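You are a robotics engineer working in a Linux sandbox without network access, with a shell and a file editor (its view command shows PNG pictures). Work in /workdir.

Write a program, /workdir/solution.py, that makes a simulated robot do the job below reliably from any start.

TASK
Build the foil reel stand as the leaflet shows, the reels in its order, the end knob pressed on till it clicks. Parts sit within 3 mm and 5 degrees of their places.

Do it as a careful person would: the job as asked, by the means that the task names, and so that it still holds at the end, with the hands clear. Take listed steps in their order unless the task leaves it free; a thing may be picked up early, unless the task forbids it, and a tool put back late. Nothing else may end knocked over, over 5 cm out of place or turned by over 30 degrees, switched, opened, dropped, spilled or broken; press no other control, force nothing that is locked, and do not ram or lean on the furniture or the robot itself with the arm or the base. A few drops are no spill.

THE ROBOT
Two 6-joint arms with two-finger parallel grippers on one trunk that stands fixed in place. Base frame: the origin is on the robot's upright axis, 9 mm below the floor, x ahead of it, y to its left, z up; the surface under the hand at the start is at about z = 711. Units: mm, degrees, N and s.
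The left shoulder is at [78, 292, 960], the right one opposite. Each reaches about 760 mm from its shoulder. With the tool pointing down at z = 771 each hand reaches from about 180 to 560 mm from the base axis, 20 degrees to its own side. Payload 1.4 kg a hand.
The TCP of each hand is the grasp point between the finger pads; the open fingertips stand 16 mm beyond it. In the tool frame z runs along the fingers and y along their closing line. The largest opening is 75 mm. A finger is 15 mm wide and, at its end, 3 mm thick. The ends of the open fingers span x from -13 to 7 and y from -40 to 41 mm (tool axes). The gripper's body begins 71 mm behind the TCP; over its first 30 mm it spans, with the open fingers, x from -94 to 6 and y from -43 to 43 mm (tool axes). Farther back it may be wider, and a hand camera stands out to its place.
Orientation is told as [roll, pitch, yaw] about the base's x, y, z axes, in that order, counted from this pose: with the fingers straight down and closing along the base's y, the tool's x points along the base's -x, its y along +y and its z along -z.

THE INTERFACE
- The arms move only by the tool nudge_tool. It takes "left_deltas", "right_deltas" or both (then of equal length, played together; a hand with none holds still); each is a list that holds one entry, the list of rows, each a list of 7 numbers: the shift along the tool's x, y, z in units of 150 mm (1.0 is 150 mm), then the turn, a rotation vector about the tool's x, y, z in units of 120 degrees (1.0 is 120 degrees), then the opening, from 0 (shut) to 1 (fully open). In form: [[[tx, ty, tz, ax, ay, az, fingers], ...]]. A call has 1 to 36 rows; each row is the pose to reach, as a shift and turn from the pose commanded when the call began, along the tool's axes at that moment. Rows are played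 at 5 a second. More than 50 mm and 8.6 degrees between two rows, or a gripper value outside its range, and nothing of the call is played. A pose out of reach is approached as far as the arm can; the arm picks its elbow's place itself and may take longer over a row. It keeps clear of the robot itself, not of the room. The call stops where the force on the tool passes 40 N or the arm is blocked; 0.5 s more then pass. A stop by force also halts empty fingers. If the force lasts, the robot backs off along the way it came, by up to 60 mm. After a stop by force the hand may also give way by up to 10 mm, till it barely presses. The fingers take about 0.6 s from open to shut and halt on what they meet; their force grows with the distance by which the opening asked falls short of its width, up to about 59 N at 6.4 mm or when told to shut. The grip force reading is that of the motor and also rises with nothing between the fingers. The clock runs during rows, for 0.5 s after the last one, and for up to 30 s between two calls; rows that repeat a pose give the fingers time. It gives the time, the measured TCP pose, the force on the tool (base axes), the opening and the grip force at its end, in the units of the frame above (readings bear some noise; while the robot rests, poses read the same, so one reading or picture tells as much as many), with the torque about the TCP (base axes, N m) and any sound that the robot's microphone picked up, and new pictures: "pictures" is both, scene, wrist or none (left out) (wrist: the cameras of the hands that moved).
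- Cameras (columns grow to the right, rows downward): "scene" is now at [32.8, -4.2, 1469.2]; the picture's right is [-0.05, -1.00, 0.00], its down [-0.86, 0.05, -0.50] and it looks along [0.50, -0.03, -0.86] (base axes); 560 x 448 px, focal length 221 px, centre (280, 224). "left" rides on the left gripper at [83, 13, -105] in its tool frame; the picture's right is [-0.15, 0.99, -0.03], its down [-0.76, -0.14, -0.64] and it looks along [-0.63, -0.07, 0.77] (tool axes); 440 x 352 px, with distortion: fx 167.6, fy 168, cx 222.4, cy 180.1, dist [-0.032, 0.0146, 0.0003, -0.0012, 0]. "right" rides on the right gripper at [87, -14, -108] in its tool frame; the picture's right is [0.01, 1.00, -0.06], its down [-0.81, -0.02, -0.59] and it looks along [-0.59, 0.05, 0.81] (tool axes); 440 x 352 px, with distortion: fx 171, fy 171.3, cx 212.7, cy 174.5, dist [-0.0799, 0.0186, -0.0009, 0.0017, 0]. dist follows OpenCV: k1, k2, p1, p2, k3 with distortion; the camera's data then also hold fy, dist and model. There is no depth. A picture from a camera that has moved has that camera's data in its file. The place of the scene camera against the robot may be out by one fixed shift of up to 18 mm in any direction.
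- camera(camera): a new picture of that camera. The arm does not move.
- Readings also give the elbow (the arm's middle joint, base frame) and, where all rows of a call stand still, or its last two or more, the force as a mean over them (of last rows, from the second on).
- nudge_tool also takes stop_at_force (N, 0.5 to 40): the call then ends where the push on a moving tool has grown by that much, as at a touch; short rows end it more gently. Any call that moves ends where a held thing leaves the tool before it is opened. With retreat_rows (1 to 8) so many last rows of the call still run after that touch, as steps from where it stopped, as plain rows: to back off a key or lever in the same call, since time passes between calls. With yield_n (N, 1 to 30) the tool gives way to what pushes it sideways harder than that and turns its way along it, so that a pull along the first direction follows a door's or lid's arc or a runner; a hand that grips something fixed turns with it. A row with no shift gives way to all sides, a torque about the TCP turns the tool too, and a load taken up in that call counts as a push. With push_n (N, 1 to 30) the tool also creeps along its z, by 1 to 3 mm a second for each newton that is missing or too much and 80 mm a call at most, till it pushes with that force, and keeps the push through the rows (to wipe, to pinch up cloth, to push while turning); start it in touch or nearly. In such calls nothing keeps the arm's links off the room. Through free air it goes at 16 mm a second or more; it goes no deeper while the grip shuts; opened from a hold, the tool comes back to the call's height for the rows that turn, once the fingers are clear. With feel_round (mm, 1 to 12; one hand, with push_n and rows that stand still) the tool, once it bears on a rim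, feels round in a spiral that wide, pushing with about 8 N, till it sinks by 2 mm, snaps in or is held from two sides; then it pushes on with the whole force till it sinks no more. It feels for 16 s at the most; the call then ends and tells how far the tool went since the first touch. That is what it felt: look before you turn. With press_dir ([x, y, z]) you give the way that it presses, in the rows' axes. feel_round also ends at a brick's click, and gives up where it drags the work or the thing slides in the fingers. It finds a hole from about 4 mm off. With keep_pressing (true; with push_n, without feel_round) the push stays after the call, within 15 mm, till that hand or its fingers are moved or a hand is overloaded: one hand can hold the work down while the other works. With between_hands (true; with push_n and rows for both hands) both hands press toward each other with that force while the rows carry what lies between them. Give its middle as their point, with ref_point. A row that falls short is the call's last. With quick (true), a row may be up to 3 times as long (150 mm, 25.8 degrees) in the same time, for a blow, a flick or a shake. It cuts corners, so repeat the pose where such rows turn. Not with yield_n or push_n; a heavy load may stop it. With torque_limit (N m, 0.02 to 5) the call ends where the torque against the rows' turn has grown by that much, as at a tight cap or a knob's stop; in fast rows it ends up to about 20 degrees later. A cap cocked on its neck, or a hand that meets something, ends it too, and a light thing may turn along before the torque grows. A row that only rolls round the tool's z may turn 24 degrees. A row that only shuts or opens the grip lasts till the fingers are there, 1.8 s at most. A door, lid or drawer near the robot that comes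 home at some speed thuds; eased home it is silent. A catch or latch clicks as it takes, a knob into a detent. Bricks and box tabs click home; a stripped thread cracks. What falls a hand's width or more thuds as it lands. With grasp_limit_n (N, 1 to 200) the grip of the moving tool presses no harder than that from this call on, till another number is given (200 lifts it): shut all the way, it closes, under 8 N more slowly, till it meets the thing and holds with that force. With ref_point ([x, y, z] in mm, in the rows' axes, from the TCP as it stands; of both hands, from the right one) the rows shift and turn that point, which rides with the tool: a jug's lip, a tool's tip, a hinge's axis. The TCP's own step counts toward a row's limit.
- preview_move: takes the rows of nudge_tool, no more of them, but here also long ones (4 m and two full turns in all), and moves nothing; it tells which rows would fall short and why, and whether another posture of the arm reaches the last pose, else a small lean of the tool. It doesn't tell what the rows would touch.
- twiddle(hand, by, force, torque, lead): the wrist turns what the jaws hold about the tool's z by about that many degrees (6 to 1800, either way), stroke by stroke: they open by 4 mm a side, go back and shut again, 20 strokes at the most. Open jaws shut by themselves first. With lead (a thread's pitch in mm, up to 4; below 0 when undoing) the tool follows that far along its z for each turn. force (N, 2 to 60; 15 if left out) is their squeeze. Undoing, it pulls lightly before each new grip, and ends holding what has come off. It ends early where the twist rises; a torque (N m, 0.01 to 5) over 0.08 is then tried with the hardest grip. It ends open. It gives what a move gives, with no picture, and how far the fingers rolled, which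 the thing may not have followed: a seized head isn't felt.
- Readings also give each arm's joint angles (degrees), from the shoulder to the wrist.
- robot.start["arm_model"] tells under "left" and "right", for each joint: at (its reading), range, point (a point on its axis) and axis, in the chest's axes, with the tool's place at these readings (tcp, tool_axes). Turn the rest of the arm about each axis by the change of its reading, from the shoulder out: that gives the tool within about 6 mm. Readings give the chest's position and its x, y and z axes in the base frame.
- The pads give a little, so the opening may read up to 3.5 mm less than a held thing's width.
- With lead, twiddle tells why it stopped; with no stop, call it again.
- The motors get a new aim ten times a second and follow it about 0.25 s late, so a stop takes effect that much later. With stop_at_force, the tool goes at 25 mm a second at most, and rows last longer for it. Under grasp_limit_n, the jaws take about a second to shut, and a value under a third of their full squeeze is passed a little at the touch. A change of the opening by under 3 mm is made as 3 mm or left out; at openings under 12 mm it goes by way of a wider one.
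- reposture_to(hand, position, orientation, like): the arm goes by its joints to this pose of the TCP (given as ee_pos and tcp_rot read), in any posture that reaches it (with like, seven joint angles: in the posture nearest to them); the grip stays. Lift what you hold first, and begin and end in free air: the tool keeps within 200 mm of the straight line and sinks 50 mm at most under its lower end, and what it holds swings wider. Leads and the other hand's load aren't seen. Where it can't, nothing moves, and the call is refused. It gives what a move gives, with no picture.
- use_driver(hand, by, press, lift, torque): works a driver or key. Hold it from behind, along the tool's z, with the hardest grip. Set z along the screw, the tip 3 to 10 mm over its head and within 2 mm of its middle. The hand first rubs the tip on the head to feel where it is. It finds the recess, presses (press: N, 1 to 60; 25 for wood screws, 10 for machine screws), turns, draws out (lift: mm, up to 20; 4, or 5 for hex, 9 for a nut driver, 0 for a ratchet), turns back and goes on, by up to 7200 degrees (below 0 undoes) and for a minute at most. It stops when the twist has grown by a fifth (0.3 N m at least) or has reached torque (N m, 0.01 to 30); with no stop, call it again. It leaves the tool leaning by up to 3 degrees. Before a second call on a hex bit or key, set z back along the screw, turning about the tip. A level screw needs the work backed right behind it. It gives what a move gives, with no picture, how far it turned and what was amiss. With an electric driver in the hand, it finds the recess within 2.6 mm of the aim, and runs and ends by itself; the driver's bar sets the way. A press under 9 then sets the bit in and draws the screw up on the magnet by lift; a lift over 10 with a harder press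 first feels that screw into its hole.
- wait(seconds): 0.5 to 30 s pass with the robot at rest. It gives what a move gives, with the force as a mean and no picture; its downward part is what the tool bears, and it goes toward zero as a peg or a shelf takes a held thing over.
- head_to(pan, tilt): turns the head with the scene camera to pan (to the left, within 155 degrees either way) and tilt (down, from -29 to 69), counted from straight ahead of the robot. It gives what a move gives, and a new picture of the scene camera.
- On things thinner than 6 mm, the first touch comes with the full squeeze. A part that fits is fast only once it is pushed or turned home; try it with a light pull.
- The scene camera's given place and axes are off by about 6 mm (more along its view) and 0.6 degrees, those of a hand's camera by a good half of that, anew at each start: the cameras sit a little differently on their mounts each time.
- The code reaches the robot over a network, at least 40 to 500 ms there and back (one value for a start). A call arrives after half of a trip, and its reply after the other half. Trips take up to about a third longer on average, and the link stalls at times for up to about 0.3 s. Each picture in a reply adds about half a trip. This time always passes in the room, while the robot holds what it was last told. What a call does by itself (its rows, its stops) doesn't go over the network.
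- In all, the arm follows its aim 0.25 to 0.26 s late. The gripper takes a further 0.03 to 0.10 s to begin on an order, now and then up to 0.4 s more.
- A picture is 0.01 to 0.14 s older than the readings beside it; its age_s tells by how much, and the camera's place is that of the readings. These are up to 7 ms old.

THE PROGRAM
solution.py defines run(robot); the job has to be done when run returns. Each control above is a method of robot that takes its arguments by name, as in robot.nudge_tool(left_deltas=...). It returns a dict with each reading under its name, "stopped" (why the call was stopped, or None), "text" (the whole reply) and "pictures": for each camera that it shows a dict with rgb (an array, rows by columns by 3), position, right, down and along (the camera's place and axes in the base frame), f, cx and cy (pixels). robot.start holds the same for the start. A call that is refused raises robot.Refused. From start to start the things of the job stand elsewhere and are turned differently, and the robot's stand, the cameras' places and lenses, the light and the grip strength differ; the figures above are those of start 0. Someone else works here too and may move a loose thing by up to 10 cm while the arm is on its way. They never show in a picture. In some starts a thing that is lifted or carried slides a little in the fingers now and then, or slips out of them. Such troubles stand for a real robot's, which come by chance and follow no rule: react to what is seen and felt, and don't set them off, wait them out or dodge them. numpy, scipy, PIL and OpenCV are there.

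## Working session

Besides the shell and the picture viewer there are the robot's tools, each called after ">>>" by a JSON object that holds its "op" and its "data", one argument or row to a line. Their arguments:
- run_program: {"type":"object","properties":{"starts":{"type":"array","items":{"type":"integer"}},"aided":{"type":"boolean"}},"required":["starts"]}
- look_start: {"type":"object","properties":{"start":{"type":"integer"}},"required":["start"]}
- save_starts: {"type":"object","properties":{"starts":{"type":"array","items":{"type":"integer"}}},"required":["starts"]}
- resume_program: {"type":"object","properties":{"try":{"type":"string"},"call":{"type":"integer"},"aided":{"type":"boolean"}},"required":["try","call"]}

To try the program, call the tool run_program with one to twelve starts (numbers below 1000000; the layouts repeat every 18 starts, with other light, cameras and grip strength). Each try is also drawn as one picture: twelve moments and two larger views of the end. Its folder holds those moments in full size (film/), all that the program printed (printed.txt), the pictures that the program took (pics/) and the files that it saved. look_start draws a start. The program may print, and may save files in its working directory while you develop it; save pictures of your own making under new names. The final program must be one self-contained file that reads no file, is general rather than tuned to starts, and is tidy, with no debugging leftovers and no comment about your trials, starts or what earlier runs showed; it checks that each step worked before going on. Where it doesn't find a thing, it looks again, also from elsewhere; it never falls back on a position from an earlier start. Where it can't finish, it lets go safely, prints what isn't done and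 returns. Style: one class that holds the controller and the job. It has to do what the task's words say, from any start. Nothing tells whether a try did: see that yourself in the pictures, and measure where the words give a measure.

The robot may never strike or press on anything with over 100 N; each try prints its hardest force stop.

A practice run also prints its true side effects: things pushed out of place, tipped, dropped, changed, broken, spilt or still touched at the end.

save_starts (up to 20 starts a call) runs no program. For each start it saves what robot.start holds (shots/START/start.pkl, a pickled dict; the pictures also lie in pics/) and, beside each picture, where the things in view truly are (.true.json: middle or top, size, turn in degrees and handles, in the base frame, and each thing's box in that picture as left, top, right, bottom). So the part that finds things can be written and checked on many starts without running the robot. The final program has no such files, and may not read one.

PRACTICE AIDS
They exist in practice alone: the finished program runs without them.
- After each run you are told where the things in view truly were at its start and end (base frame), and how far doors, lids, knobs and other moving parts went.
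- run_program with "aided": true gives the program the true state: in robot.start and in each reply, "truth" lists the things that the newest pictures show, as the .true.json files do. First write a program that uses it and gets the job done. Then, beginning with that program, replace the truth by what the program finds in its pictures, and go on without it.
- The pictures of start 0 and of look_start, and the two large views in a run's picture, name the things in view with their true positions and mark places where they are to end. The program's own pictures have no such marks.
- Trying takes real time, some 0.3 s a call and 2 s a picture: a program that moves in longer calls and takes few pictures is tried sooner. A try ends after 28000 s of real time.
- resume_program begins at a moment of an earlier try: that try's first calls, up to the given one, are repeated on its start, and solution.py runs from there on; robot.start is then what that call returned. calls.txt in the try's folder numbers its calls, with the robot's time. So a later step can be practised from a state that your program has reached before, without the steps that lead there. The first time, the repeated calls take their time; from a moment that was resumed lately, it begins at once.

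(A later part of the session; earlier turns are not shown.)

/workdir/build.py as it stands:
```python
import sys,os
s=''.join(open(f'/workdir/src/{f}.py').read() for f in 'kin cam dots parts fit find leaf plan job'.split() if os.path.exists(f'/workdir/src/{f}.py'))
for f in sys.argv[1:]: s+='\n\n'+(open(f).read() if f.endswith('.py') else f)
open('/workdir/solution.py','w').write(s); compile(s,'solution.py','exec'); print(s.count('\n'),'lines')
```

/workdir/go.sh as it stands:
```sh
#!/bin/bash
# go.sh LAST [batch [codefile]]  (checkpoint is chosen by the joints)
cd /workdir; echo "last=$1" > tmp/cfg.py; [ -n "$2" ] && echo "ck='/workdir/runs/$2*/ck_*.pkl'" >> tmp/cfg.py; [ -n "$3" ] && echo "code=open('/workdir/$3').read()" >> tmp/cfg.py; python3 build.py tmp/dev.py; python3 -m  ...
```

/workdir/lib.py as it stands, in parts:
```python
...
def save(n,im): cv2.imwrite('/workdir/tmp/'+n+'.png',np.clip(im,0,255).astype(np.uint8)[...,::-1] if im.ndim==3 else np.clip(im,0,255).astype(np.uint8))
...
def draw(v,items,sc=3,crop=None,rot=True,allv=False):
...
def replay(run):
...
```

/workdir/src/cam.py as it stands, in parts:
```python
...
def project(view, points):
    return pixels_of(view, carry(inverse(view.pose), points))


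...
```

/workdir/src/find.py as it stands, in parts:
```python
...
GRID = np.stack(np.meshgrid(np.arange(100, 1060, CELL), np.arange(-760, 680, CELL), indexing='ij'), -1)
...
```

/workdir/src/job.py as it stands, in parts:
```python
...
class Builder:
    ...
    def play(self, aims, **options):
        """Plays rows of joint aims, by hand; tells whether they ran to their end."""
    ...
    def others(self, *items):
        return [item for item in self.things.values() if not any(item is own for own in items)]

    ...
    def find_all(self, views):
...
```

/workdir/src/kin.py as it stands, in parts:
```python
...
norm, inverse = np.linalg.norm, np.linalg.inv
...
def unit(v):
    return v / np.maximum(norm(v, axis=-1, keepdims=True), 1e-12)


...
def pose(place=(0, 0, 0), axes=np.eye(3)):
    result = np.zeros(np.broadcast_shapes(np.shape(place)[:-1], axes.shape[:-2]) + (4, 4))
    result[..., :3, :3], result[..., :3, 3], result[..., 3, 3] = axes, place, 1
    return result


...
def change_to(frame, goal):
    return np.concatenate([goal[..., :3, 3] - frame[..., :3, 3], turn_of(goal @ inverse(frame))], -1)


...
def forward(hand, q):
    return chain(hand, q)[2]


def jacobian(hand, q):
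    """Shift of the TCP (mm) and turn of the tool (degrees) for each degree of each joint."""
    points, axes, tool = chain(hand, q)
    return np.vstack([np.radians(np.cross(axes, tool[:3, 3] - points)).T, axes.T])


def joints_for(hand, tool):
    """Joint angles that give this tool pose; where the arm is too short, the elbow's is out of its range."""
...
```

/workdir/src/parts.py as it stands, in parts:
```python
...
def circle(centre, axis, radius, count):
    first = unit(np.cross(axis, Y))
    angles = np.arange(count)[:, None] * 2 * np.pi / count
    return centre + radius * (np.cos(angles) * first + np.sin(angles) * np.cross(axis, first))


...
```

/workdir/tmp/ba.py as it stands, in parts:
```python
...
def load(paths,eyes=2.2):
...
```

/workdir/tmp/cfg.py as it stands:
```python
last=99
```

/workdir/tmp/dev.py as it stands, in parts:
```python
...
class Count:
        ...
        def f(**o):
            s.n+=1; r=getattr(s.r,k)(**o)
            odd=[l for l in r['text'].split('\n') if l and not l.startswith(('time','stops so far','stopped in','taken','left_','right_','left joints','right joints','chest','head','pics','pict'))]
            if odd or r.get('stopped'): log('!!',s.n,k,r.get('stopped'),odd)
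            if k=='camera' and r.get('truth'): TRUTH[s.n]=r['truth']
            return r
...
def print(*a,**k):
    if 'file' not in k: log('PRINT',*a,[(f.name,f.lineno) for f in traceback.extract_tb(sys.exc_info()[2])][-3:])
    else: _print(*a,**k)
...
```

```bash
cd /workdir && cat tmp/fa.py; cat par; cat > tmp/c112.py <<'E'
from lib import *
b,V=replay('047_start112')
import builtins
_s=search
def search(views,fp,known,allowed,count=1):
    r=_s(views,fp,known,allowed,count); print('  search',[(round(float(s),2),f[:2,3]) for s,f in r]); return r
_f=fit_things
def fit_things(*a):
    r=_f(*a); print('   fit',a[1][0].kind,a[1][0].pose[:3,3],round(r.share,2),int(r.count)); return r
import lib; lib.search=search; lib.fit_things=fit_things
b.find_all(V)
im=draw(V[0],[t for t in b.others() if t.kind!='trunk'],2)
g=GRID[np.abs(b.depth+25)<3]; p=project(V[0],np.c_[g,np.zeros(len(g))]); 
for x,y in (p*2).astype(int): cv2.circle(im,(x,y),1,(255,0,0))
save('a',im)
E
./py tmp/c112.py | tail -22
```

```text
exec(open("lib.py").read())
_ft=fit_things; OUT=[]; _nr=name_reels; _se=search
def fit_things(v,items,*a):
    r=_ft(v,items,*a)
    if len(items)==1 and len(a)==2: OUT.append('%s%d'%(items[0].kind[0],99*r.share))
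    return r
def name_reels(c):
    r=_nr(c); OUT.append('|m%.1f'%r[1]); return r
def search(*a):
    r=_se(*a); OUT.append('S%d'%(100*r[0][0])); return r
for run in sys.argv[1:]:
    b,V=replay(run); res=[]
    for kind in ('leaflet', 'base', 'cheek rack', 'bar', 'reel rack', 'knob rack', 'spindle rack'):
        OUT.clear(); f=find_group(V,kind,b.others(),(b.depth>-25)|(kind=='leaflet'),b.scale); b.things.update(f)
        if f and kind=='base': b.scale=f['base'].scale
        b.depth=table_depth(b.marks,b.others()); res.append(('' if f else 'NO:')+' '.join(OUT[:{'cheek rack':3,'reel rack':6,'spindle rack':2,'knob rack':2}.get(kind,1)]+([max(OUT[1:])] if not kind.endswith('rack') else [])))
    d=sorted(glob.glob('runs/*'+run))[-1]; n=min(int(p.split('/v')[1][:-4]) for p in glob.glob(d+'/v*.pkl')); v,T=pickle.load(open(f'{d}/v{n}.pkl','rb')); v.rgb=v.rgb.astype(np.float32); o=read_order([v],T['leaflet'],[t for k,t in T.items() if k!='leaflet'])
    print(run[-2:],' / '.join(res),''.join(n[0] for n in o[0]),'%.2f'%o[1],flush=True)
#!/bin/bash
# par script runs... : two at a time
s=$1; shift; a=(); b=(); i=0; for r in "$@"; do r=${r#runs/}; ((i++%2)) && b+=($r) || a+=($r); done
cd /workdir; ./py $s "${a[@]}" > tmp/o1 2>&1 & ./py $s "${b[@]}" > tmp/o2 2>&1; wait; cat tmp/o1 tmp/o2
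   fit silver [377.75 166.69  34.16] 0.85 210
   fit dark [391.14 227.04  34.06] 0.07 352
  search [(0.69, array([ 286., -139.]))]
   fit knob rack [ 287.47 -139.64    0.  ] 0.7 421
   fit knob [ 287.5  -140.37   16.27] 0.51 182
   fit knob rack [ 286.32 -139.28   -0.  ] 0.31 463
   fit knob [ 288.72 -140.87   17.32] 0.3 196
   fit knob rack [ 287.42 -139.68    0.  ] 0.93 422
   fit knob [ 287.38 -139.96   17.12] 0.9 184
   fit knob rack [ 287.41 -139.68    0.  ] 0.93 423
   fit knob [ 287.38 -139.94   17.09] 0.89 184
   fit knob rack [ 287.47 -139.62   -0.  ] 0.32 433
   fit knob [ 288.46 -139.99   16.93] 0.38 219
   fit knob rack [ 287.46 -139.64    0.  ] 0.73 410
   fit knob [ 287.12 -140.47   16.96] 0.52 171
  search [(0.59, array([886., 164.])), (0.56, array([ 832., -592.])), (0.56, array([ 265., -241.]))]
   fit spindle rack [891.82 179.34  -0.  ] 0.22 289
   fit spindle [891.81 179.48  20.98] 0.05 133
   fit spindle rack [ 845.51 -579.32    0.  ] 0.45 24
   fit spindle [ 846.98 -576.4    20.88] 0.75 19
   fit spindle rack [ 267.36 -241.18    0.  ] 0.41 852
   fit spindle [ 266.41 -243.99   21.69] 0.46 400
```

View /workdir/tmp/a.png

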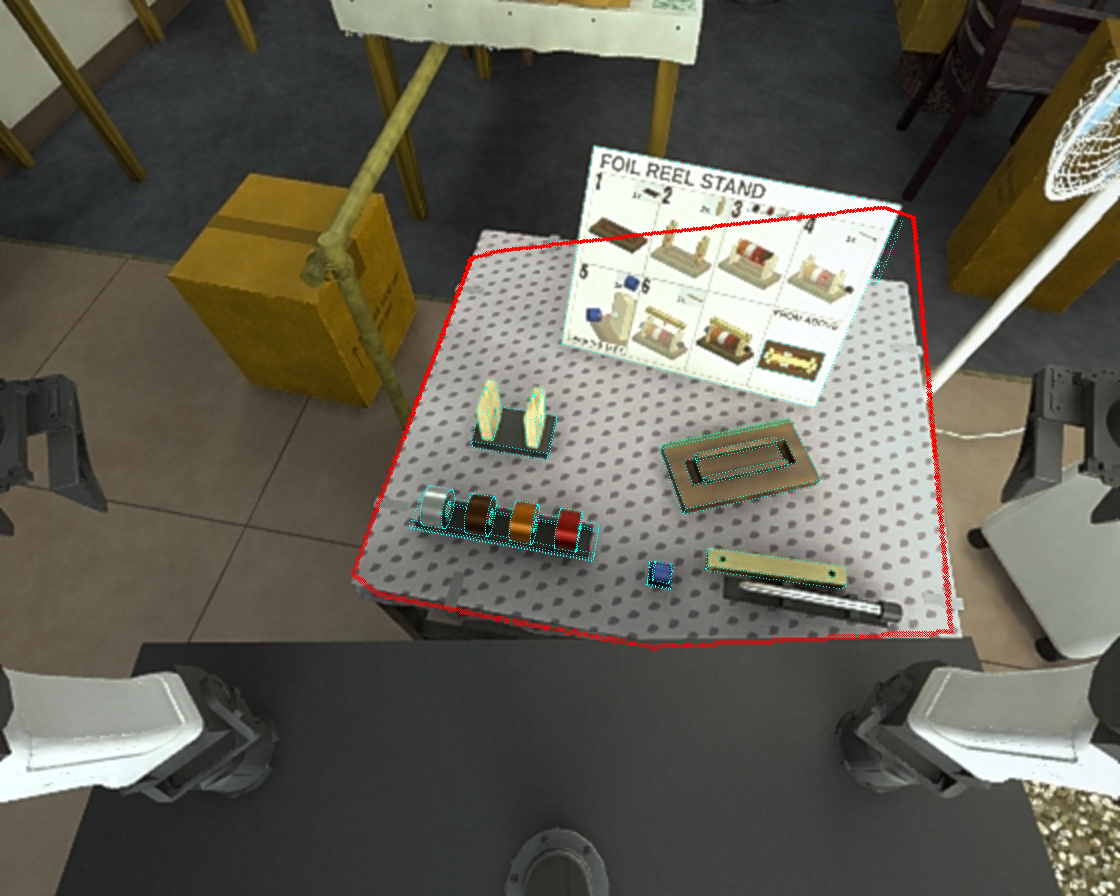

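```bash
cd /workdir && cat src/kin.py | sed -n 1,120p; ./lg 115 400 | sed -n '/CK 1[0-9][0-9] silver/,/CK 2[0-9][0-9] spindle/p' | head -90
```

```text
from itertools import permutations, product
from types import SimpleNamespace

import cv2
import numpy as np
from scipy.spatial import ConvexHull, cKDTree
from scipy.spatial.transform import Rotation

SIDE = {'left': 1.0, 'right': -1.0}
X, Y, Z = np.eye(3)
DOWN = np.diag([-1.0, 1.0, -1.0])
norm, inverse = np.linalg.norm, np.linalg.inv


# Geometry. Poses are 4 x 4 matrices; most of these functions also take stacks of their arguments.
def unit(v):
    return v / np.maximum(norm(v, axis=-1, keepdims=True), 1e-12)


def skew(v):
    result = np.zeros(v.shape + (3,))
    result[..., 2, 1], result[..., 0, 2], result[..., 1, 0] = v[..., 0], v[..., 1], v[..., 2]
    return result - np.swapaxes(result, -1, -2)


def turn(vector):
    """Rotation matrix of a rotation vector in degrees."""
    vector = np.radians(np.asarray(vector, float))
    angle, cross = norm(vector, axis=-1)[..., None, None], skew(unit(vector))
    return np.eye(3) + np.sin(angle) * cross + (1 - np.cos(angle)) * cross @ cross


def turn_of(matrix):
    """Rotation vector, in degrees, of a rotation matrix or a pose."""
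    return Rotation.from_matrix(matrix[..., :3, :3]).as_rotvec(degrees=True)


def pose(place=(0, 0, 0), axes=np.eye(3)):
    result = np.zeros(np.broadcast_shapes(np.shape(place)[:-1], axes.shape[:-2]) + (4, 4))
    result[..., :3, :3], result[..., :3, 3], result[..., 3, 3] = axes, place, 1
    return result


def turned(axis, angles):
    return pose(axes=turn(np.multiply.outer(angles, axis)))


def carry(frame, points):
    points = np.asarray(points, float)
    place = frame[..., :3, 3]
    return points @ np.swapaxes(frame[..., :3, :3], -1, -2) + (place if points.ndim == 1 else place[..., None, :])


def moved(frame, change):
    """A frame after a shift (mm) and a turn about its own origin (degrees), both in world axes."""
    return pose(frame[..., :3, 3] + change[..., :3], turn(change[..., 3:]) @ frame[..., :3, :3])


def change_to(frame, goal):
    return np.concatenate([goal[..., :3, 3] - frame[..., :3, 3], turn_of(goal @ inverse(frame))], -1)


def lever(arm):
    """Carries a shift and turn over to a point that lies this far off."""
    result = np.eye(6)
    result[:3, 3:] = -np.radians(skew(np.asarray(arm, float)))
    return result


def tool_axes(roll, pitch, yaw):
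    return turn(Z * yaw) @ turn(Y * pitch) @ turn(X * roll) @ DOWN


# The arm: six joints, the fixed third reading left out.
SHOULDER_Z = 960.0
WRIST_TO_TCP = np.array([44.0, 0.0, 166.3])
LOW = np.array([-148.0, -88, 22, -88, 2, -118])
HIGH = np.array([173.0, 118, 175, 88, 178, 118])


def chain(hand, q):
    """Joint points, joint axes and the tool's pose at the joint angles q."""
    side = SIDE[hand]
    axes = np.array([-side * Z, Y, Y, Y, side * X, side * Z])
    links = ([20.0, 0, 0], [0, 0, 264.0], [245.0, 0, 60], [0, 0, -74.0], [0.0, 0, 0], DOWN @ WRIST_TO_TCP)
    turns = turn((q - np.array([0, 0, 90, 90, 90, 0]))[..., None] * axes)
    place, rot = np.zeros(q.shape[:-1] + (3,)) + [60, 300 * side, SHOULDER_Z], np.eye(3)
    points, directions = [], []
    for k, link in enumerate(links):
        rot = rot @ turns[..., k, :, :]
        points.append(place)
        directions.append(rot @ axes[k])
        place = place + rot @ link
    return np.stack(points, -2), np.stack(directions, -2), pose(place, rot @ DOWN)


def forward(hand, q):
    return chain(hand, q)[2]


def jacobian(hand, q):
    """Shift of the TCP (mm) and turn of the tool (degrees) for each degree of each joint."""
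    points, axes, tool = chain(hand, q)
    return np.vstack([np.radians(np.cross(axes, tool[:3, 3] - points)).T, axes.T])


def joints_for(hand, tool):
    """Joint angles that give this tool pose; where the arm is too short, the elbow's is out of its range."""
    side = SIDE[hand]
    x, y, z = np.moveaxis(carry(tool, -WRIST_TO_TCP) - [60.0, 300 * side, SHOULDER_Z], -1, 0)
    azimuth, m = np.arctan2(y, x), tool[..., :3, :3] * np.diag(DOWN)
    cos, sin = np.cos(azimuth)[..., None], np.sin(azimuth)[..., None]
    ahead, aside = cos * m[..., 0, :] + sin * m[..., 1, :], cos * m[..., 1, :] - sin * m[..., 0, :]
    pitch, lean = np.arctan2(ahead[..., 2], m[..., 2, 2]), -np.arcsin(np.clip(aside[..., 2], -1, 1))
    out, up = np.hypot(x, y) - 20 + 74 * np.sin(pitch), z + 74 * np.cos(pitch)
    span, upper, fore = np.hypot(out, up), 264.0, np.hypot(245, 60)
    shoulder = np.arctan2(out, up) - np.arccos(np.clip((span ** 2 + upper ** 2 - fore ** 2) / (2 * span * upper), -1, 1))
    elbow = np.arccos(np.clip((span ** 2 - upper ** 2 - fore ** 2) / (2 * upper * fore), -1, 1)) + np.arctan2(60, 245)
    return np.degrees(np.stack([-side * azimuth, shoulder, elbow, pitch + np.pi - shoulder - elbow, np.pi / 2 + side * lean,
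                                side * np.arctan2(aside[..., 0], aside[..., 1])], -1))
 == CK 130 silver t 289.8
 130 offset silver [-138.2 -268 -19.1 0.1 -0.1 -145.3]
 132 fit base 0.93/233 [0.2 0 0.1 0 0 0 ]
 132 gauge [-1.9 3.2 1.6]
 134 fit base 0.90/352 0.93/355 [-0.7 0.4 -0.2 0.1 -0.1 0 ]
 136 settle [-0.3 -1.6 0.4 0.1 0 -0.1] 1 ->1.1
 137 fingers left 0 53.3 12.6 [0.9 -0.6 0.2]
 144 settle [-0.7 -1.8 1.9 0 0 0 ] 7 ->1.7
 145 fingers left 68.3 68.4 0.1 [0 -0.2 0 ]
 148 fit base 0.89/334 0.89/341 [2 -0.1 0.5 -0.1 0 0 ]
 149 settle [0.9 0 0.4 0.3 0 0.1] 0 ->1.2
 150 fingers left 0 53.3 14.7 [2.6 -0.6 1.1]
 152 settle [1.1 3 1.9 0 0 0 ] 2 ->0.4
 153 fingers left 68.3 68.4 0.1 [-0.2 -0.1 -0.1]
 156 fit base 0.95/256 [-0.2 0.3 -0.2 0 0 0 ]
 158 settle [1.1 1.3 -0.1 0.2 -0.2 0.4] 1 ->0.9
 159 fingers left 0 53.0 15.0 [0.2 -1 0.6]
 163 settle [0.6 1.5 1.9 0 0 0 ] 4 ->0.6
 164 fingers left 68.0 68.1 0.0 [-0.6 -0.9 0 ]
 167 fit base 0.89/227 0.90/228 [-1.6 -0.9 0.1 0 0 0 ]
 167 gauge [0.5 -0.7 0.2]
 167 offset copper [-31.2 0 0.5 0 0 0 ]
 167 offset red [30.8 0 0.5 0 0 0 ]
 169 fit silver 0.77/48 0.77/48 [0.1 -0.5 0 0 0 0.3]
 172 settle [1.4 -0.1 -0.3 -0.1 0.2 -0.4] 2 ->1.2
 173 fingers left 0 53.8 15.7 [3.3 0 -0.3]
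 176 fit silver 0.72/92 0.73/92 0.73/92 0.23/84 0.22/82 [-0.4 -0.1 -0.7 0 -0.3 0 ]
 176 fit base 0.91/199 [-0.3 0.4 0.1 0 0 -0.1]
 178 settle [1.2 2.3 0.5 0.2 0.2 0.5] 1 ->0.6
 179 slide [2 10.9 20.1 3.3 -0.1 -0.2]
 180 slide [2 11.4 21 3.4 -0.2 -0.2]
 186 settle [-9.9 5.9 -22 1.4 3.2 0.2] 6 ->13.8
 187 slide [1.3 12.7 23.8 3 0.2 -0.4]
 188 fingers left 68.3 68.4 0.5 [-2.8 2.3 -8 ]
 190 fit base 0.66/309 0.66/310 [-0.2 0.6 0 0 0 0.1]
 190 fit silver 0.19/16 0.18/16 0.25/19 0.21/20 None
 192 fit base 0.59/284 0.63/284 [-1.1 -1.7 0 0 0 -0.2]
 192 fit silver 0.23/32 0.28/44 0.17/41 0.16/43 None
 194 fit base 0.57/249 0.69/241 [4.2 0.8 0.7 0.5 0.8 0.3]
 194 fit silver 0.41/50 0.41/50 0.19/58 0.21/66 None
 PRINT Trouble: the silver is not where it was [('set_part', 1977), ('set_reel', 1744), ('add_to_stand', 1699)]
 194 recover
 == CK 194 recover t 411.7
 204 found silver [508 130.1 83.4] tilt 52 [([520.0, 122.0, 785.0], 143)]
 204 offset silver [0.9 7.8 30.2 69.2 -11.5 146.4]
 206 fit base 0.77/224 0.80/218 [-0.1 0.1 0.1 0 0 0.3]
 208 fit base 0.85/257 0.85/259 [1.2 0.6 0 0 0 -0.5]
 210 fit base 0.74/226 0.82/222 [-0.9 -0.6 0.1 0 0 0.5]
 PRINT Trouble: the reels can't be seen [('space_reels', 1868), ('gauge_reels', 2088), ('gauge_reels', 1854)]
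 210 recover
 == CK 210 recover t 455.6
 211 offset silver [0.9 7.7 30 69.1 -11.7 146.2]
 213 fit base 0.73/226 0.83/223 [-2.5 -0.3 1.8 0.2 0.6 0.1]
 215 fit base 0.75/273 0.78/272 [1.5 1.2 -0.2 0 0 -0.8]
 215 gauge [-7.7 -0.5 -0.3]
 217 fit base 0.68/193 0.80/190 [-8.5 -0.4 -2.3 -0.4 -0.4 0.2]
 219 settle [-0.9 0.6 -0.5 0 0.5 0 ] 1 ->1.0
 220 fingers left 0 54.1 15.7 [1.6 -0.3 -0.1]
 221 slide [-5.5 -0.2 -1.2 -0.1 0.4 0.2]
 231 settle [-2.1 -6.2 1 -0.4 0 -0.2] 10 ->13.9
 232 fingers left 69.1 69.2 0.1 [-0.5 -0.4 -0.2]
 235 fit base 0.67/175 0.74/163 [1.9 -1.1 -0.1 0 0 0.9]
 237 fit base 0.78/270 0.79/269 [-1.2 0.6 0 0.1 0 -0.3]
 237 gauge [0.3 -0.2 -1.5]
 237 offset copper [-32.4 0.3 0.5 0 0 0 ]
 237 offset red [30.3 0.3 0.5 0 0 0 ]
 239 look left 8 [10 -3.8 -1.2 0.3 0.4 1.2]
 239 fit silver 0.44/22 0.76/21 [4.2 -0.8 -0.9 0 0 4.7]
 243 settle [-1.2 0.3 -1.9 0 0.8 -0.3] 3 ->1.2
 244 fingers left 0 53.6 13.5 [-0.4 0.3 -0.9]
 245 slide [-1.2 -2.3 -2.5 -0.3 0.1 0 ]
 248 fit silver 0.82/89 0.82/88 0.79/89 0.24/88 0.11/70 [-0.7 -0.3 -1.7 0 -2.7 0.1]
 248 fit base 0.77/246 0.86/245 [5.5 -0.5 -0.8 0.1 -0.8 0 ]
 251 settle [-1.2 0 -1.5 0.3 0.1 -0.3] 2 ->0.6
 253 slide [0.9 3.2 2.9 0.6 -0.3 0 ]
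 254 settle [-2.7 2 -4 0.5 0.5 0 ] 1 ->0.8
 255 slide [0.7 3.8 4.1 0.9 -0.1 0.1]
 256 fingers left 68.6 68.4 0.0 [5.3 -2 4.4]
 257 slide [-0.9 -2.7 -2.1 -0.6 0.2 0 ]
 258 fit base 0.83/299 0.84/300 [0 2 0.2 0 -0.1 0 ]
 258 fit silver 0.95/16 [0.1 0.2 0.4 0 0 0 ]
 258 offset silver [0.1 0.2 0.4 0 0 0 ]
 == CK 258 spindle t 560.9
```

```bash
cd /workdir && ls -la --time-style=full-iso src/ | head -12; cp solution.py tmp/prev.py; ./go.sh 99; diff solution.py runs/047_start115/solution.py | head -20; grep -n "48.5" solution.py; sed -n '/CK 130/,/^ *190/p' runs/047_start115/log.txt | grep -n "gauge\|offset"; grep -n "REEL_HALF" src/parts.py | head -2
```

```text
total 132
drwxr-xr-x 2 agent agent  4096 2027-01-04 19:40:23.658471638 +0000 .
drwxr-xr-x 8 agent agent  4096 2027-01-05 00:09:17.511274510 +0000 ..
-rw-r--r-- 1 agent agent  3363 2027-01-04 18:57:14.016240633 +0000 cam.py
-rw-r--r-- 1 agent agent 10286 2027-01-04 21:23:36.530706892 +0000 dots.py
-rw-r--r-- 1 agent agent 13285 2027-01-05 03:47:45.446066099 +0000 find.py
-rw-r--r-- 1 agent agent  7788 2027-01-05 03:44:18.143788575 +0000 fit.py
-rw-r--r-- 1 agent agent 44242 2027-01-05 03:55:15.190067801 +0000 job.py
-rw-r--r-- 1 agent agent  4825 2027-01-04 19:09:58.439959291 +0000 kin.py
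-rw-r--r-- 1 agent agent 10313 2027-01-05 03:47:45.447076020 +0000 parts.py
-rw-r--r-- 1 agent agent 18689 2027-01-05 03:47:45.447245550 +0000 plan.py
2123 lines
1076:    steps += [(order[k], x, TROUGH_Z, aside * X + 4 * Z, aside * X + 105 * Z) for k, x, aside in ((0, -48.5, 7), (3, 49.3, -7), (2, 17.5, -6), (1, -15.5, 0))]
2: 130 offset silver [-138.2 -268.   -19.1    0.1   -0.1 -145.3]
4: 132 gauge [-1.9  3.2  1.6]
21: 167 gauge [ 0.5 -0.7  0.2]
22: 167 offset copper [-31.2   0.    0.5   0.   -0.    0. ]
23: 167 offset red [30.8  0.   0.5  0.  -0.   0. ]
8:REEL_R, REEL_HALF, CORE_R, BORE_R = 28.0, 15.0, 11.3, 7.5
71:        return [rod(kind, -X * REEL_HALF, X * REEL_HALF, REEL_R), bore('core', REEL_HALF + 0.05, CORE_R), bore('pocket', REEL_HALF + 0.1, BORE_R)]
```

```bash
cd /workdir && cat vw.py; ./py vw.py 047_start115 2 0 176:silver 190:silver 192:silver 194:silver; cat > tmp/c115.py <<'E'
from lib import *
R=pickle.load(open('runs/047_start115/rec.pkl','rb'))
for r in R:
    if 174<=r['n']<=189: print(r['n'],forward('left',r['left'][1])[:3,3],forward('left',r['left'][0])[:3,3],r['left'][3],r['left'][4])
E
./py tmp/c115.py; sed -n 178,181p runs/047_start115/calls.txt | cut -c1-200
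```

```text
from lib import *
# vw.py RUN scale crop n[:name] ...
d=sorted(glob.glob('runs/*'+sys.argv[1].strip('-')+'*'))[-1]; sc=float(sys.argv[2]); crop=int(sys.argv[3]); ims=[]
for a in sys.argv[4:]:
    n,_,name=a.partition(':'); raw=n.endswith('r'); v,T=pickle.load(open(f'{d}/v{n.strip("r")}.pkl','rb'))
    I=[t for k,t in T.items() if name and k.startswith(name.replace('_',' '))][:1]; I+=[t for t in T.values() if not any(t is i for i in I)]
    im=cv2.resize(v.rgb,None,fx=sc,fy=sc,interpolation=cv2.INTER_CUBIC) if raw else draw(v,I,sc,rot=False)
    if crop:
        c=((project(v,I[0].pose[:3,3]) if name else v.centre)*sc).astype(int); c=np.clip(c,crop//2,np.array(im.shape[1::-1])-crop//2); im=im[c[1]-crop//2:c[1]+crop//2,c[0]-crop//2:c[0]+crop//2]
    im=np.ascontiguousarray(im); cv2.putText(im,n,(3,14),0,.5,(255,0,0),1); ims.append(im)
save('a',tile(ims,min(len(ims),max(1,1500//ims[0].shape[1]))))
174 [314.69 353.7  778.48] [323.72 352.8  788.24] [-0.6, 0.5, -3.9] [0.03, -0.04, 0.02]
175 [508.23 118.15 870.29] [510.77 116.59 857.79] [-0.4, 0.5, 0.1] [0.02, 0.07, 0.01]
177 [509.84 116.81 828.33] [509.8  117.43 814.09] [0.2, 0.0, 1.9] [0.04, 0.07, -0.05]
178 [511.48 119.04 829.46] [515.27 120.33 834.44] [-0.3, -1.1, -0.6] [-0.03, -0.02, -0.02]
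179 [520.01 113.02 795.92] [509.49 122.9  760.3 ] [-3.4, 0.2, 8.5] [0.03, 0.16, -0.03]
180 [520.44 112.86 796.  ] [503.53 125.97 761.01] [-3.5, 1.6, 7.6] [-0.03, 0.1, 0.01]
181 [520.45 113.17 796.04] [505.64 124.25 766.8 ] [0.3, -0.8, 7.8] [0.01, 0.17, -0.02]
182 [521.22 113.35 795.77] [505.97 124.4  767.07] [1.6, -1.2, 7.5] [0.03, 0.16, -0.08]
183 [521.68 113.65 794.83] [505.13 124.9  766.13] [1.5, -1.9, 8.9] [0.03, 0.18, -0.13]
184 [521.79 113.41 794.56] [499.61 127.92 763.98] [-0.8, -1.2, 7.0] [-0.03, 0.07, -0.05]
185 [521.88 113.21 794.67] [499.47 127.97 763.63] [2.1, -1.8, 6.4] [-0.01, 0.14, -0.05]
186 [521.63 112.9  794.48] [499.48 127.96 763.69] [-0.4, -1.5, 6.3] [-0.02, 0.07, -0.03]
187 [521.94 113.04 793.75] [507.1  120.34 759.38] [-5.1, 2.8, 9.2] [0.03, 0.07, -0.13]
188 [519.18 115.35 785.37] [524.67 114.72 796.96] [3.3, -2.6, -1.6] [0.01, 0.07, -0.03]
189 [518.43 116.67 855.87] [524.39 116.93 879.81] [-0.1, -0.2, -1.7] [-0.02, -0.06, 0.01]
178 382.3 s nudge_tool
179 384.5 s nudge_tool
180 386.9 s nudge_tool
181 388.5 s nudge_tool
```

View /workdir/tmp/a.png

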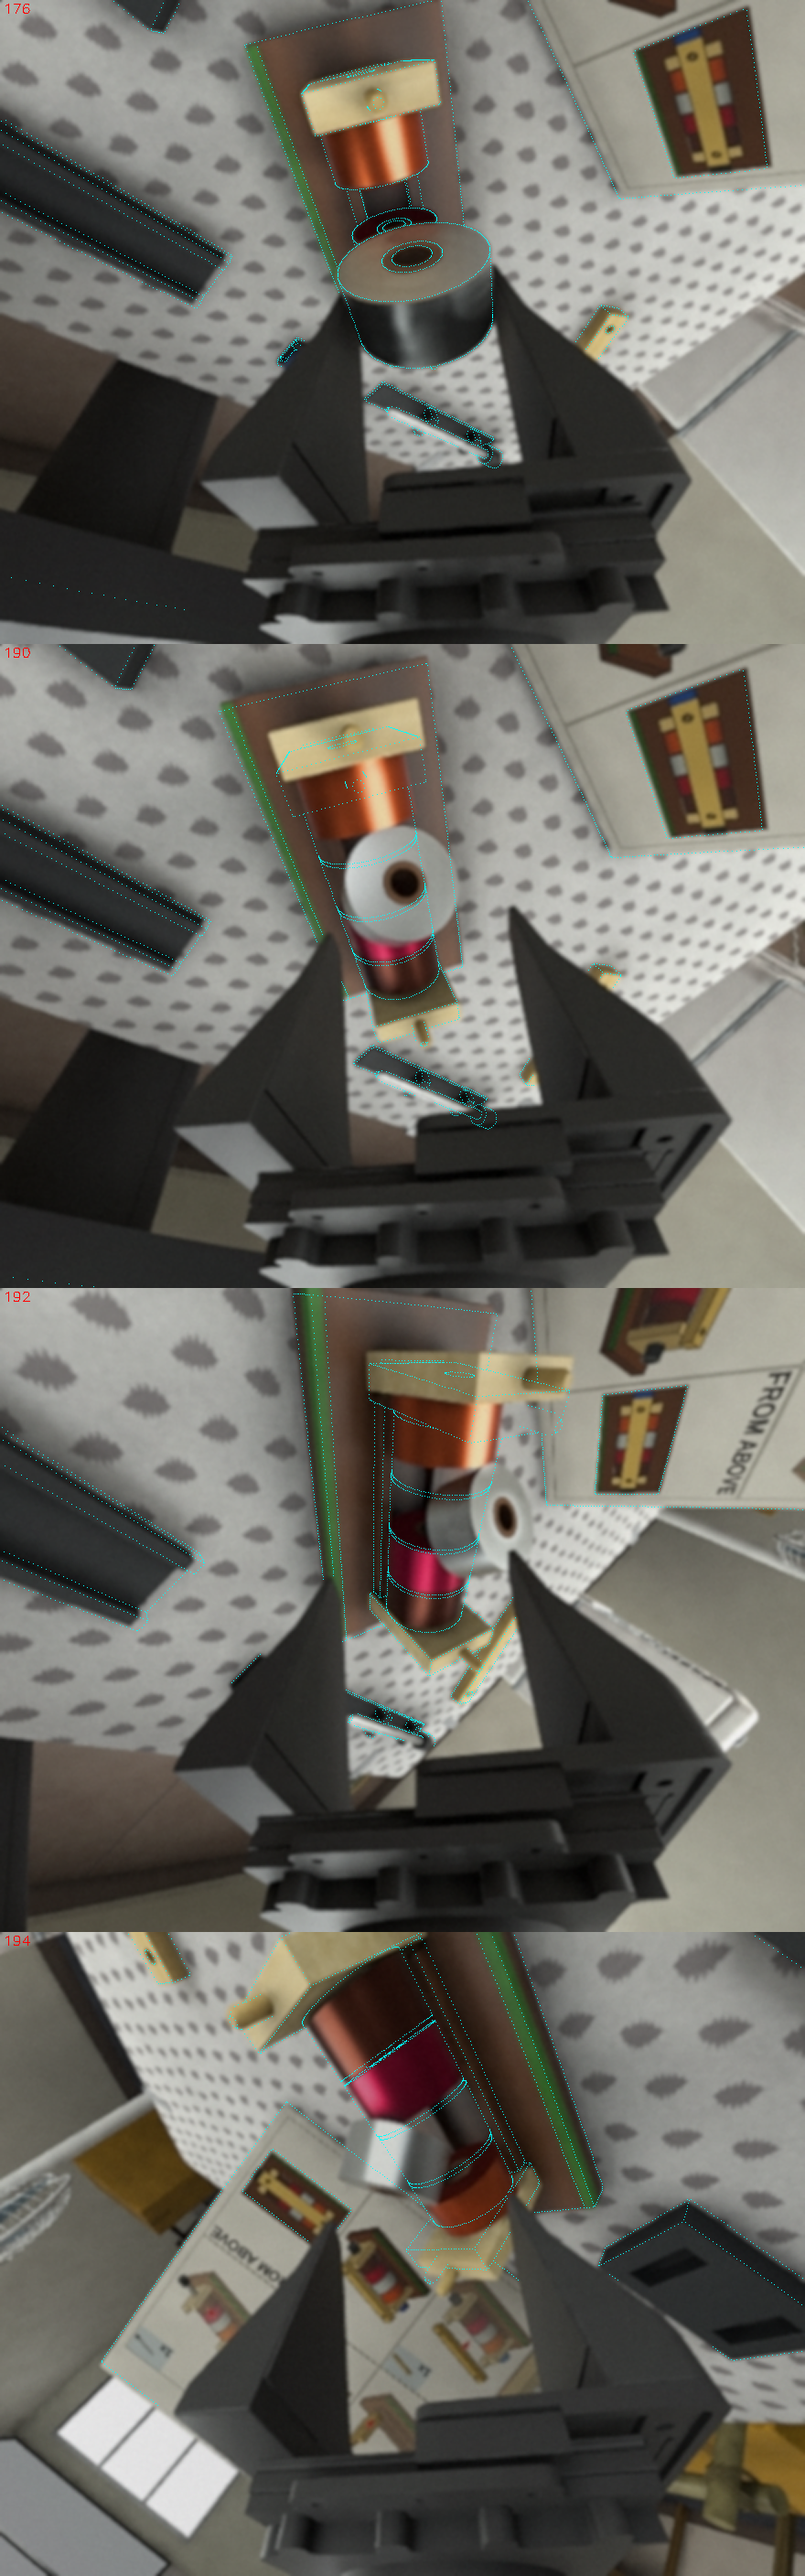

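```bash
cd /workdir && cat > tmp/c115.py <<'E'
from lib import *
R=pickle.load(open('runs/047_start115/rec.pkl','rb'))
for r in R:
    if 172<=r['n']<=180: print(r['n'],r['left'][1],r['left'][0]-r['left'][1])
v,T=pickle.load(open('runs/047_start115/v176.pkl','rb'))
for k in ('silver','copper','red'): print(k,change_to(pose(),inverse(T['base'].pose)@T[k].pose))
print(T['base'].scale)
E
./py tmp/c115.py; ./py vw.py 047_start115 5 740 176:red 167:red
```

```text
172 [ -1.99  22.45 140.59  13.88  90.6  -77.31] [ 0.41 -0.27 -0.1  -0.33  0.1  -0.03]
173 [ -1.88  22.49 140.62  13.02  90.69 -77.32] [ 0.21 -0.34 -0.15  0.78 -0.1   0.  ]
174 [ -1.97  15.54 139.21  21.32  90.68 -77.41] [ 0.38 -1.48 -1.19  1.15  0.19  0.06]
175 [ 27.77  37.17  82.3   44.95  91.49 -82.89] [ 0.02  1.57  0.32 -1.79 -0.01 -0.08]
177 [ 27.85  40.38  87.16  36.26  91.57 -82.83] [ 0.03  1.86  0.15 -1.28  0.26  0.13]
178 [ 27.63  40.3   87.13  36.13  91.87 -82.58] [-0.29 -0.43 -0.22 -0.19  0.15 -0.08]
179 [ 27.79  43.87  90.15  26.75  91.88 -82.59] [-0.47  4.08  0.71 -0.98 -0.03 -0.03]
180 [ 27.76  43.86  90.17  26.61  91.81 -82.6 ] [-0.44  4.19 -0.28  2.29  0.04 -0.02]
silver [-12.64  -2.61 149.61  -0.37  -0.06  -0.48]
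copper [-45.73  -0.43  51.09  -0.02  -0.05   0.05]
red [16.24 -0.38 51.14 -0.02 -0.05  0.05]
0.9577898007807376
```

View /workdir/tmp/a.png

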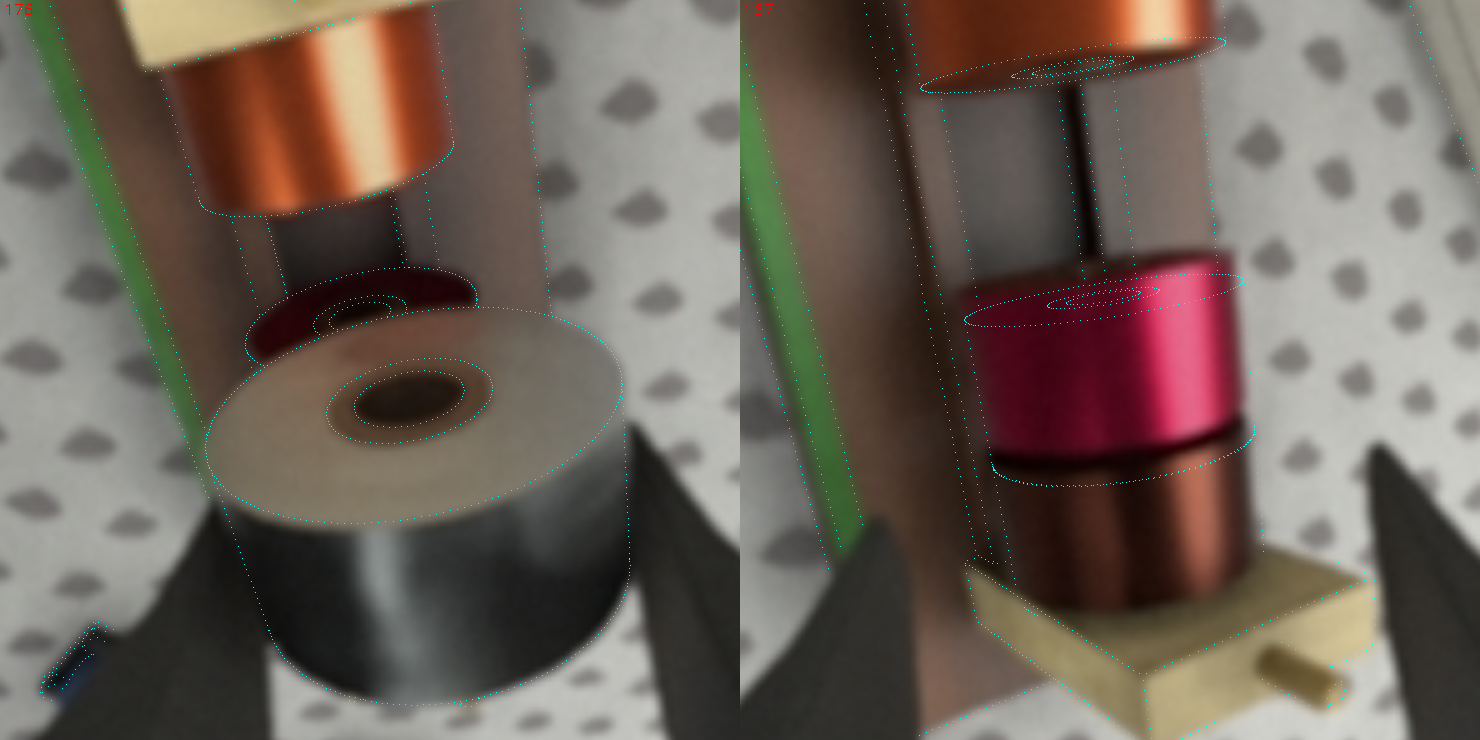

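```bash
cd /workdir && cat > tmp/c115.py <<'E'
from lib import *
D=[];S=[]
for d in sorted(glob.glob('runs/047_*')):
    last={}
    for p in sorted(glob.glob(d+'/v*.pkl'),key=lambda p:int(p.split('/v')[1][:-4])):
        v,T=pickle.load(open(p,'rb'))
        if not v.state: continue
        a=v.state; dr=(a.aim-a.q)[0]; D.append((abs(dr),a.held is not None))
        if v.match and hasattr(v,'surprise'):
            t=unit(jacobian(a.hand,a.q)[:3,0]); S.append((dr,last.get(a.hand,1),v.surprise[:3]@t))
        last[a.hand]=dr
D=np.array(D);S=np.array(S)
print(len(D),(D[:,0]<.15).mean(),(D[D[:,1]>0,0]<.15).mean(),np.percentile(D[:,0],[10,25,50,75]))
for lo,hi in ((-9,-.4),(-.4,-.15),(-.15,0),(0,.15),(.15,.4),(.4,9)):
    m=(S[:,0]>lo)&(S[:,0]<=hi)&(abs(S[:,2])<5); print(lo,hi,m.sum(),S[m,2].mean().round(2),S[m,2].std().round(2))
E
./py tmp/c115.py
```

```text
609 0.0722495894909688 0.08771929824561403 [0.22 0.35 0.47 0.61]
-9 -0.4 180 -0.05 0.43
-0.4 -0.15 99 -0.12 0.69
-0.15 0 22 -1.62 0.92
0 0.15 22 1.21 0.64
0.15 0.4 83 0.25 0.6
0.4 9 195 0.07 0.58
```

```bash
cd /workdir && grep -n "def read_joints" -A12 src/*.py; cat > tmp/c115.py <<'E'
from lib import *
S=[]
for d in sorted(glob.glob('runs/04[1-7]_*')+glob.glob('runs/03[5-9]_*')):
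    last={}
    for p in sorted(glob.glob(d+'/v*.pkl'),key=lambda p:int(p.split('/v')[1][:-4])):
        v,T=pickle.load(open(p,'rb'))
        if not v.state: continue
        a=v.state; rd=joints_for(a.hand,v.given@inverse(a.eye)); dr=(a.aim-rd)[0]
        if v.match and hasattr(v,'surprise') and a.sure:
            t=jacobian(a.hand,a.q)[:3,0]; S.append((dr,last.get(a.hand,1),v.surprise[:3]@t/(t@t)+(a.q-rd)[0],(a.q-rd)[0]))
        last[a.hand]=dr
S=np.array(S); np.save('tmp/play.npy',S); print(len(S))
s=np.sign(S[:,0]); E=[0,.03,.06,.09,.12,.15,.18,.22,.26,.3,.4,.5,.7,2]
for lo,hi in zip(E,E[1:]):
    m=(abs(S[:,0])>lo)&(abs(S[:,0])<=hi)&(abs(S[:,2])<.7)&(abs(S[:,1])>.2); print(lo,hi,m.sum(),np.percentile((S[:,2]*s)[m],[10,25,50,75,90]),np.median((S[:,3]*s)[m]).round(2))
m=(abs(S[:,0])<.15)&(abs(S[:,1])>.2)&(abs(S[:,3])>.1)
s=-np.sign(S[m,3]); A=np.c_[S[m,0]*s,S[m,2]*s]
E=np.arange(-.15,.16,.03)
for lo,hi in zip(E,E[1:]):
    k=(A[:,0]>lo)&(A[:,0]<=hi)
    if k.any(): print('along travel',round(lo,2),k.sum(),np.percentile(A[k,1],[10,25,50,75,90]))
E
./py tmp/c115.py
```

```text
src/dots.py:171:def read_joints(hand, reply):
src/dots.py-172-    """The best estimate of the joint angles from a reply's angles and tool pose."""
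src/dots.py-173-    q = np.delete(np.array(reply[hand + '_joint angles'], float), 2)
src/dots.py-174-    weight = 1 / np.array([0.1, 0.1, 0.1, 0.06, 0.06, 0.06])
src/dots.py-175-    slope = jacobian(hand, q) * weight[:, None]
src/dots.py-176-    error = weight * change_to(forward(hand, q), read_pose(hand, reply))
src/dots.py-177-    return q + np.linalg.solve(slope.T @ slope + np.eye(6) / 0.05 ** 2, slope.T @ error)
src/dots.py-178-
src/dots.py-179-
src/dots.py-180-def read_pose(hand, reply):
src/dots.py-181-    return pose(reply[hand + '_ee_pos'], tool_axes(*reply[hand + '_tcp_rot']))
src/dots.py-182-
2842
0 0.03 56 [-0.16 -0.1  -0.02  0.05  0.15] 0.11
0.03 0.06 59 [-0.19 -0.15 -0.04  0.04  0.14] 0.1
0.06 0.09 51 [-0.23 -0.15 -0.04  0.04  0.13] 0.14
0.09 0.12 90 [-0.22 -0.18 -0.11 -0.04  0.04] -0.09
0.12 0.15 99 [-0.22 -0.19 -0.14 -0.08 -0.01] -0.17
0.15 0.18 122 [-0.25 -0.21 -0.16 -0.12 -0.06] -0.18
0.18 0.22 190 [-0.24 -0.2  -0.17 -0.12 -0.08] -0.18
0.22 0.26 178 [-0.24 -0.21 -0.17 -0.12 -0.08] -0.17
0.26 0.3 190 [-0.24 -0.2  -0.17 -0.12 -0.08] -0.18
0.3 0.4 402 [-0.26 -0.22 -0.18 -0.14 -0.1 ] -0.18
0.4 0.5 335 [-0.26 -0.22 -0.18 -0.14 -0.1 ] -0.18
0.5 0.7 254 [-0.28 -0.23 -0.19 -0.15 -0.11] -0.19
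0.7 2 21 [-0.29 -0.22 -0.2  -0.13 -0.12] -0.18
along travel -0.15 22 [-0.09 -0.01  0.05  0.09  0.13]
along travel -0.12 41 [-0.07 -0.02  0.07  0.12  0.16]
along travel -0.09 28 [-0.14 -0.06  0.01  0.05  0.11]
along travel -0.06 30 [-0.14 -0.09 -0.    0.11  0.16]
along travel -0.03 30 [-0.16 -0.06  0.01  0.07  0.11]
along travel 0.0 21 [-0.2  -0.16 -0.06  0.05  0.1 ]
along travel 0.03 28 [-0.27 -0.17 -0.13 -0.04  0.02]
along travel 0.06 21 [-0.26 -0.22 -0.15 -0.02  0.1 ]
along travel 0.09 44 [-0.24 -0.2  -0.17 -0.11 -0.01]
along travel 0.12 76 [-0.23 -0.2  -0.17 -0.12 -0.08]
```

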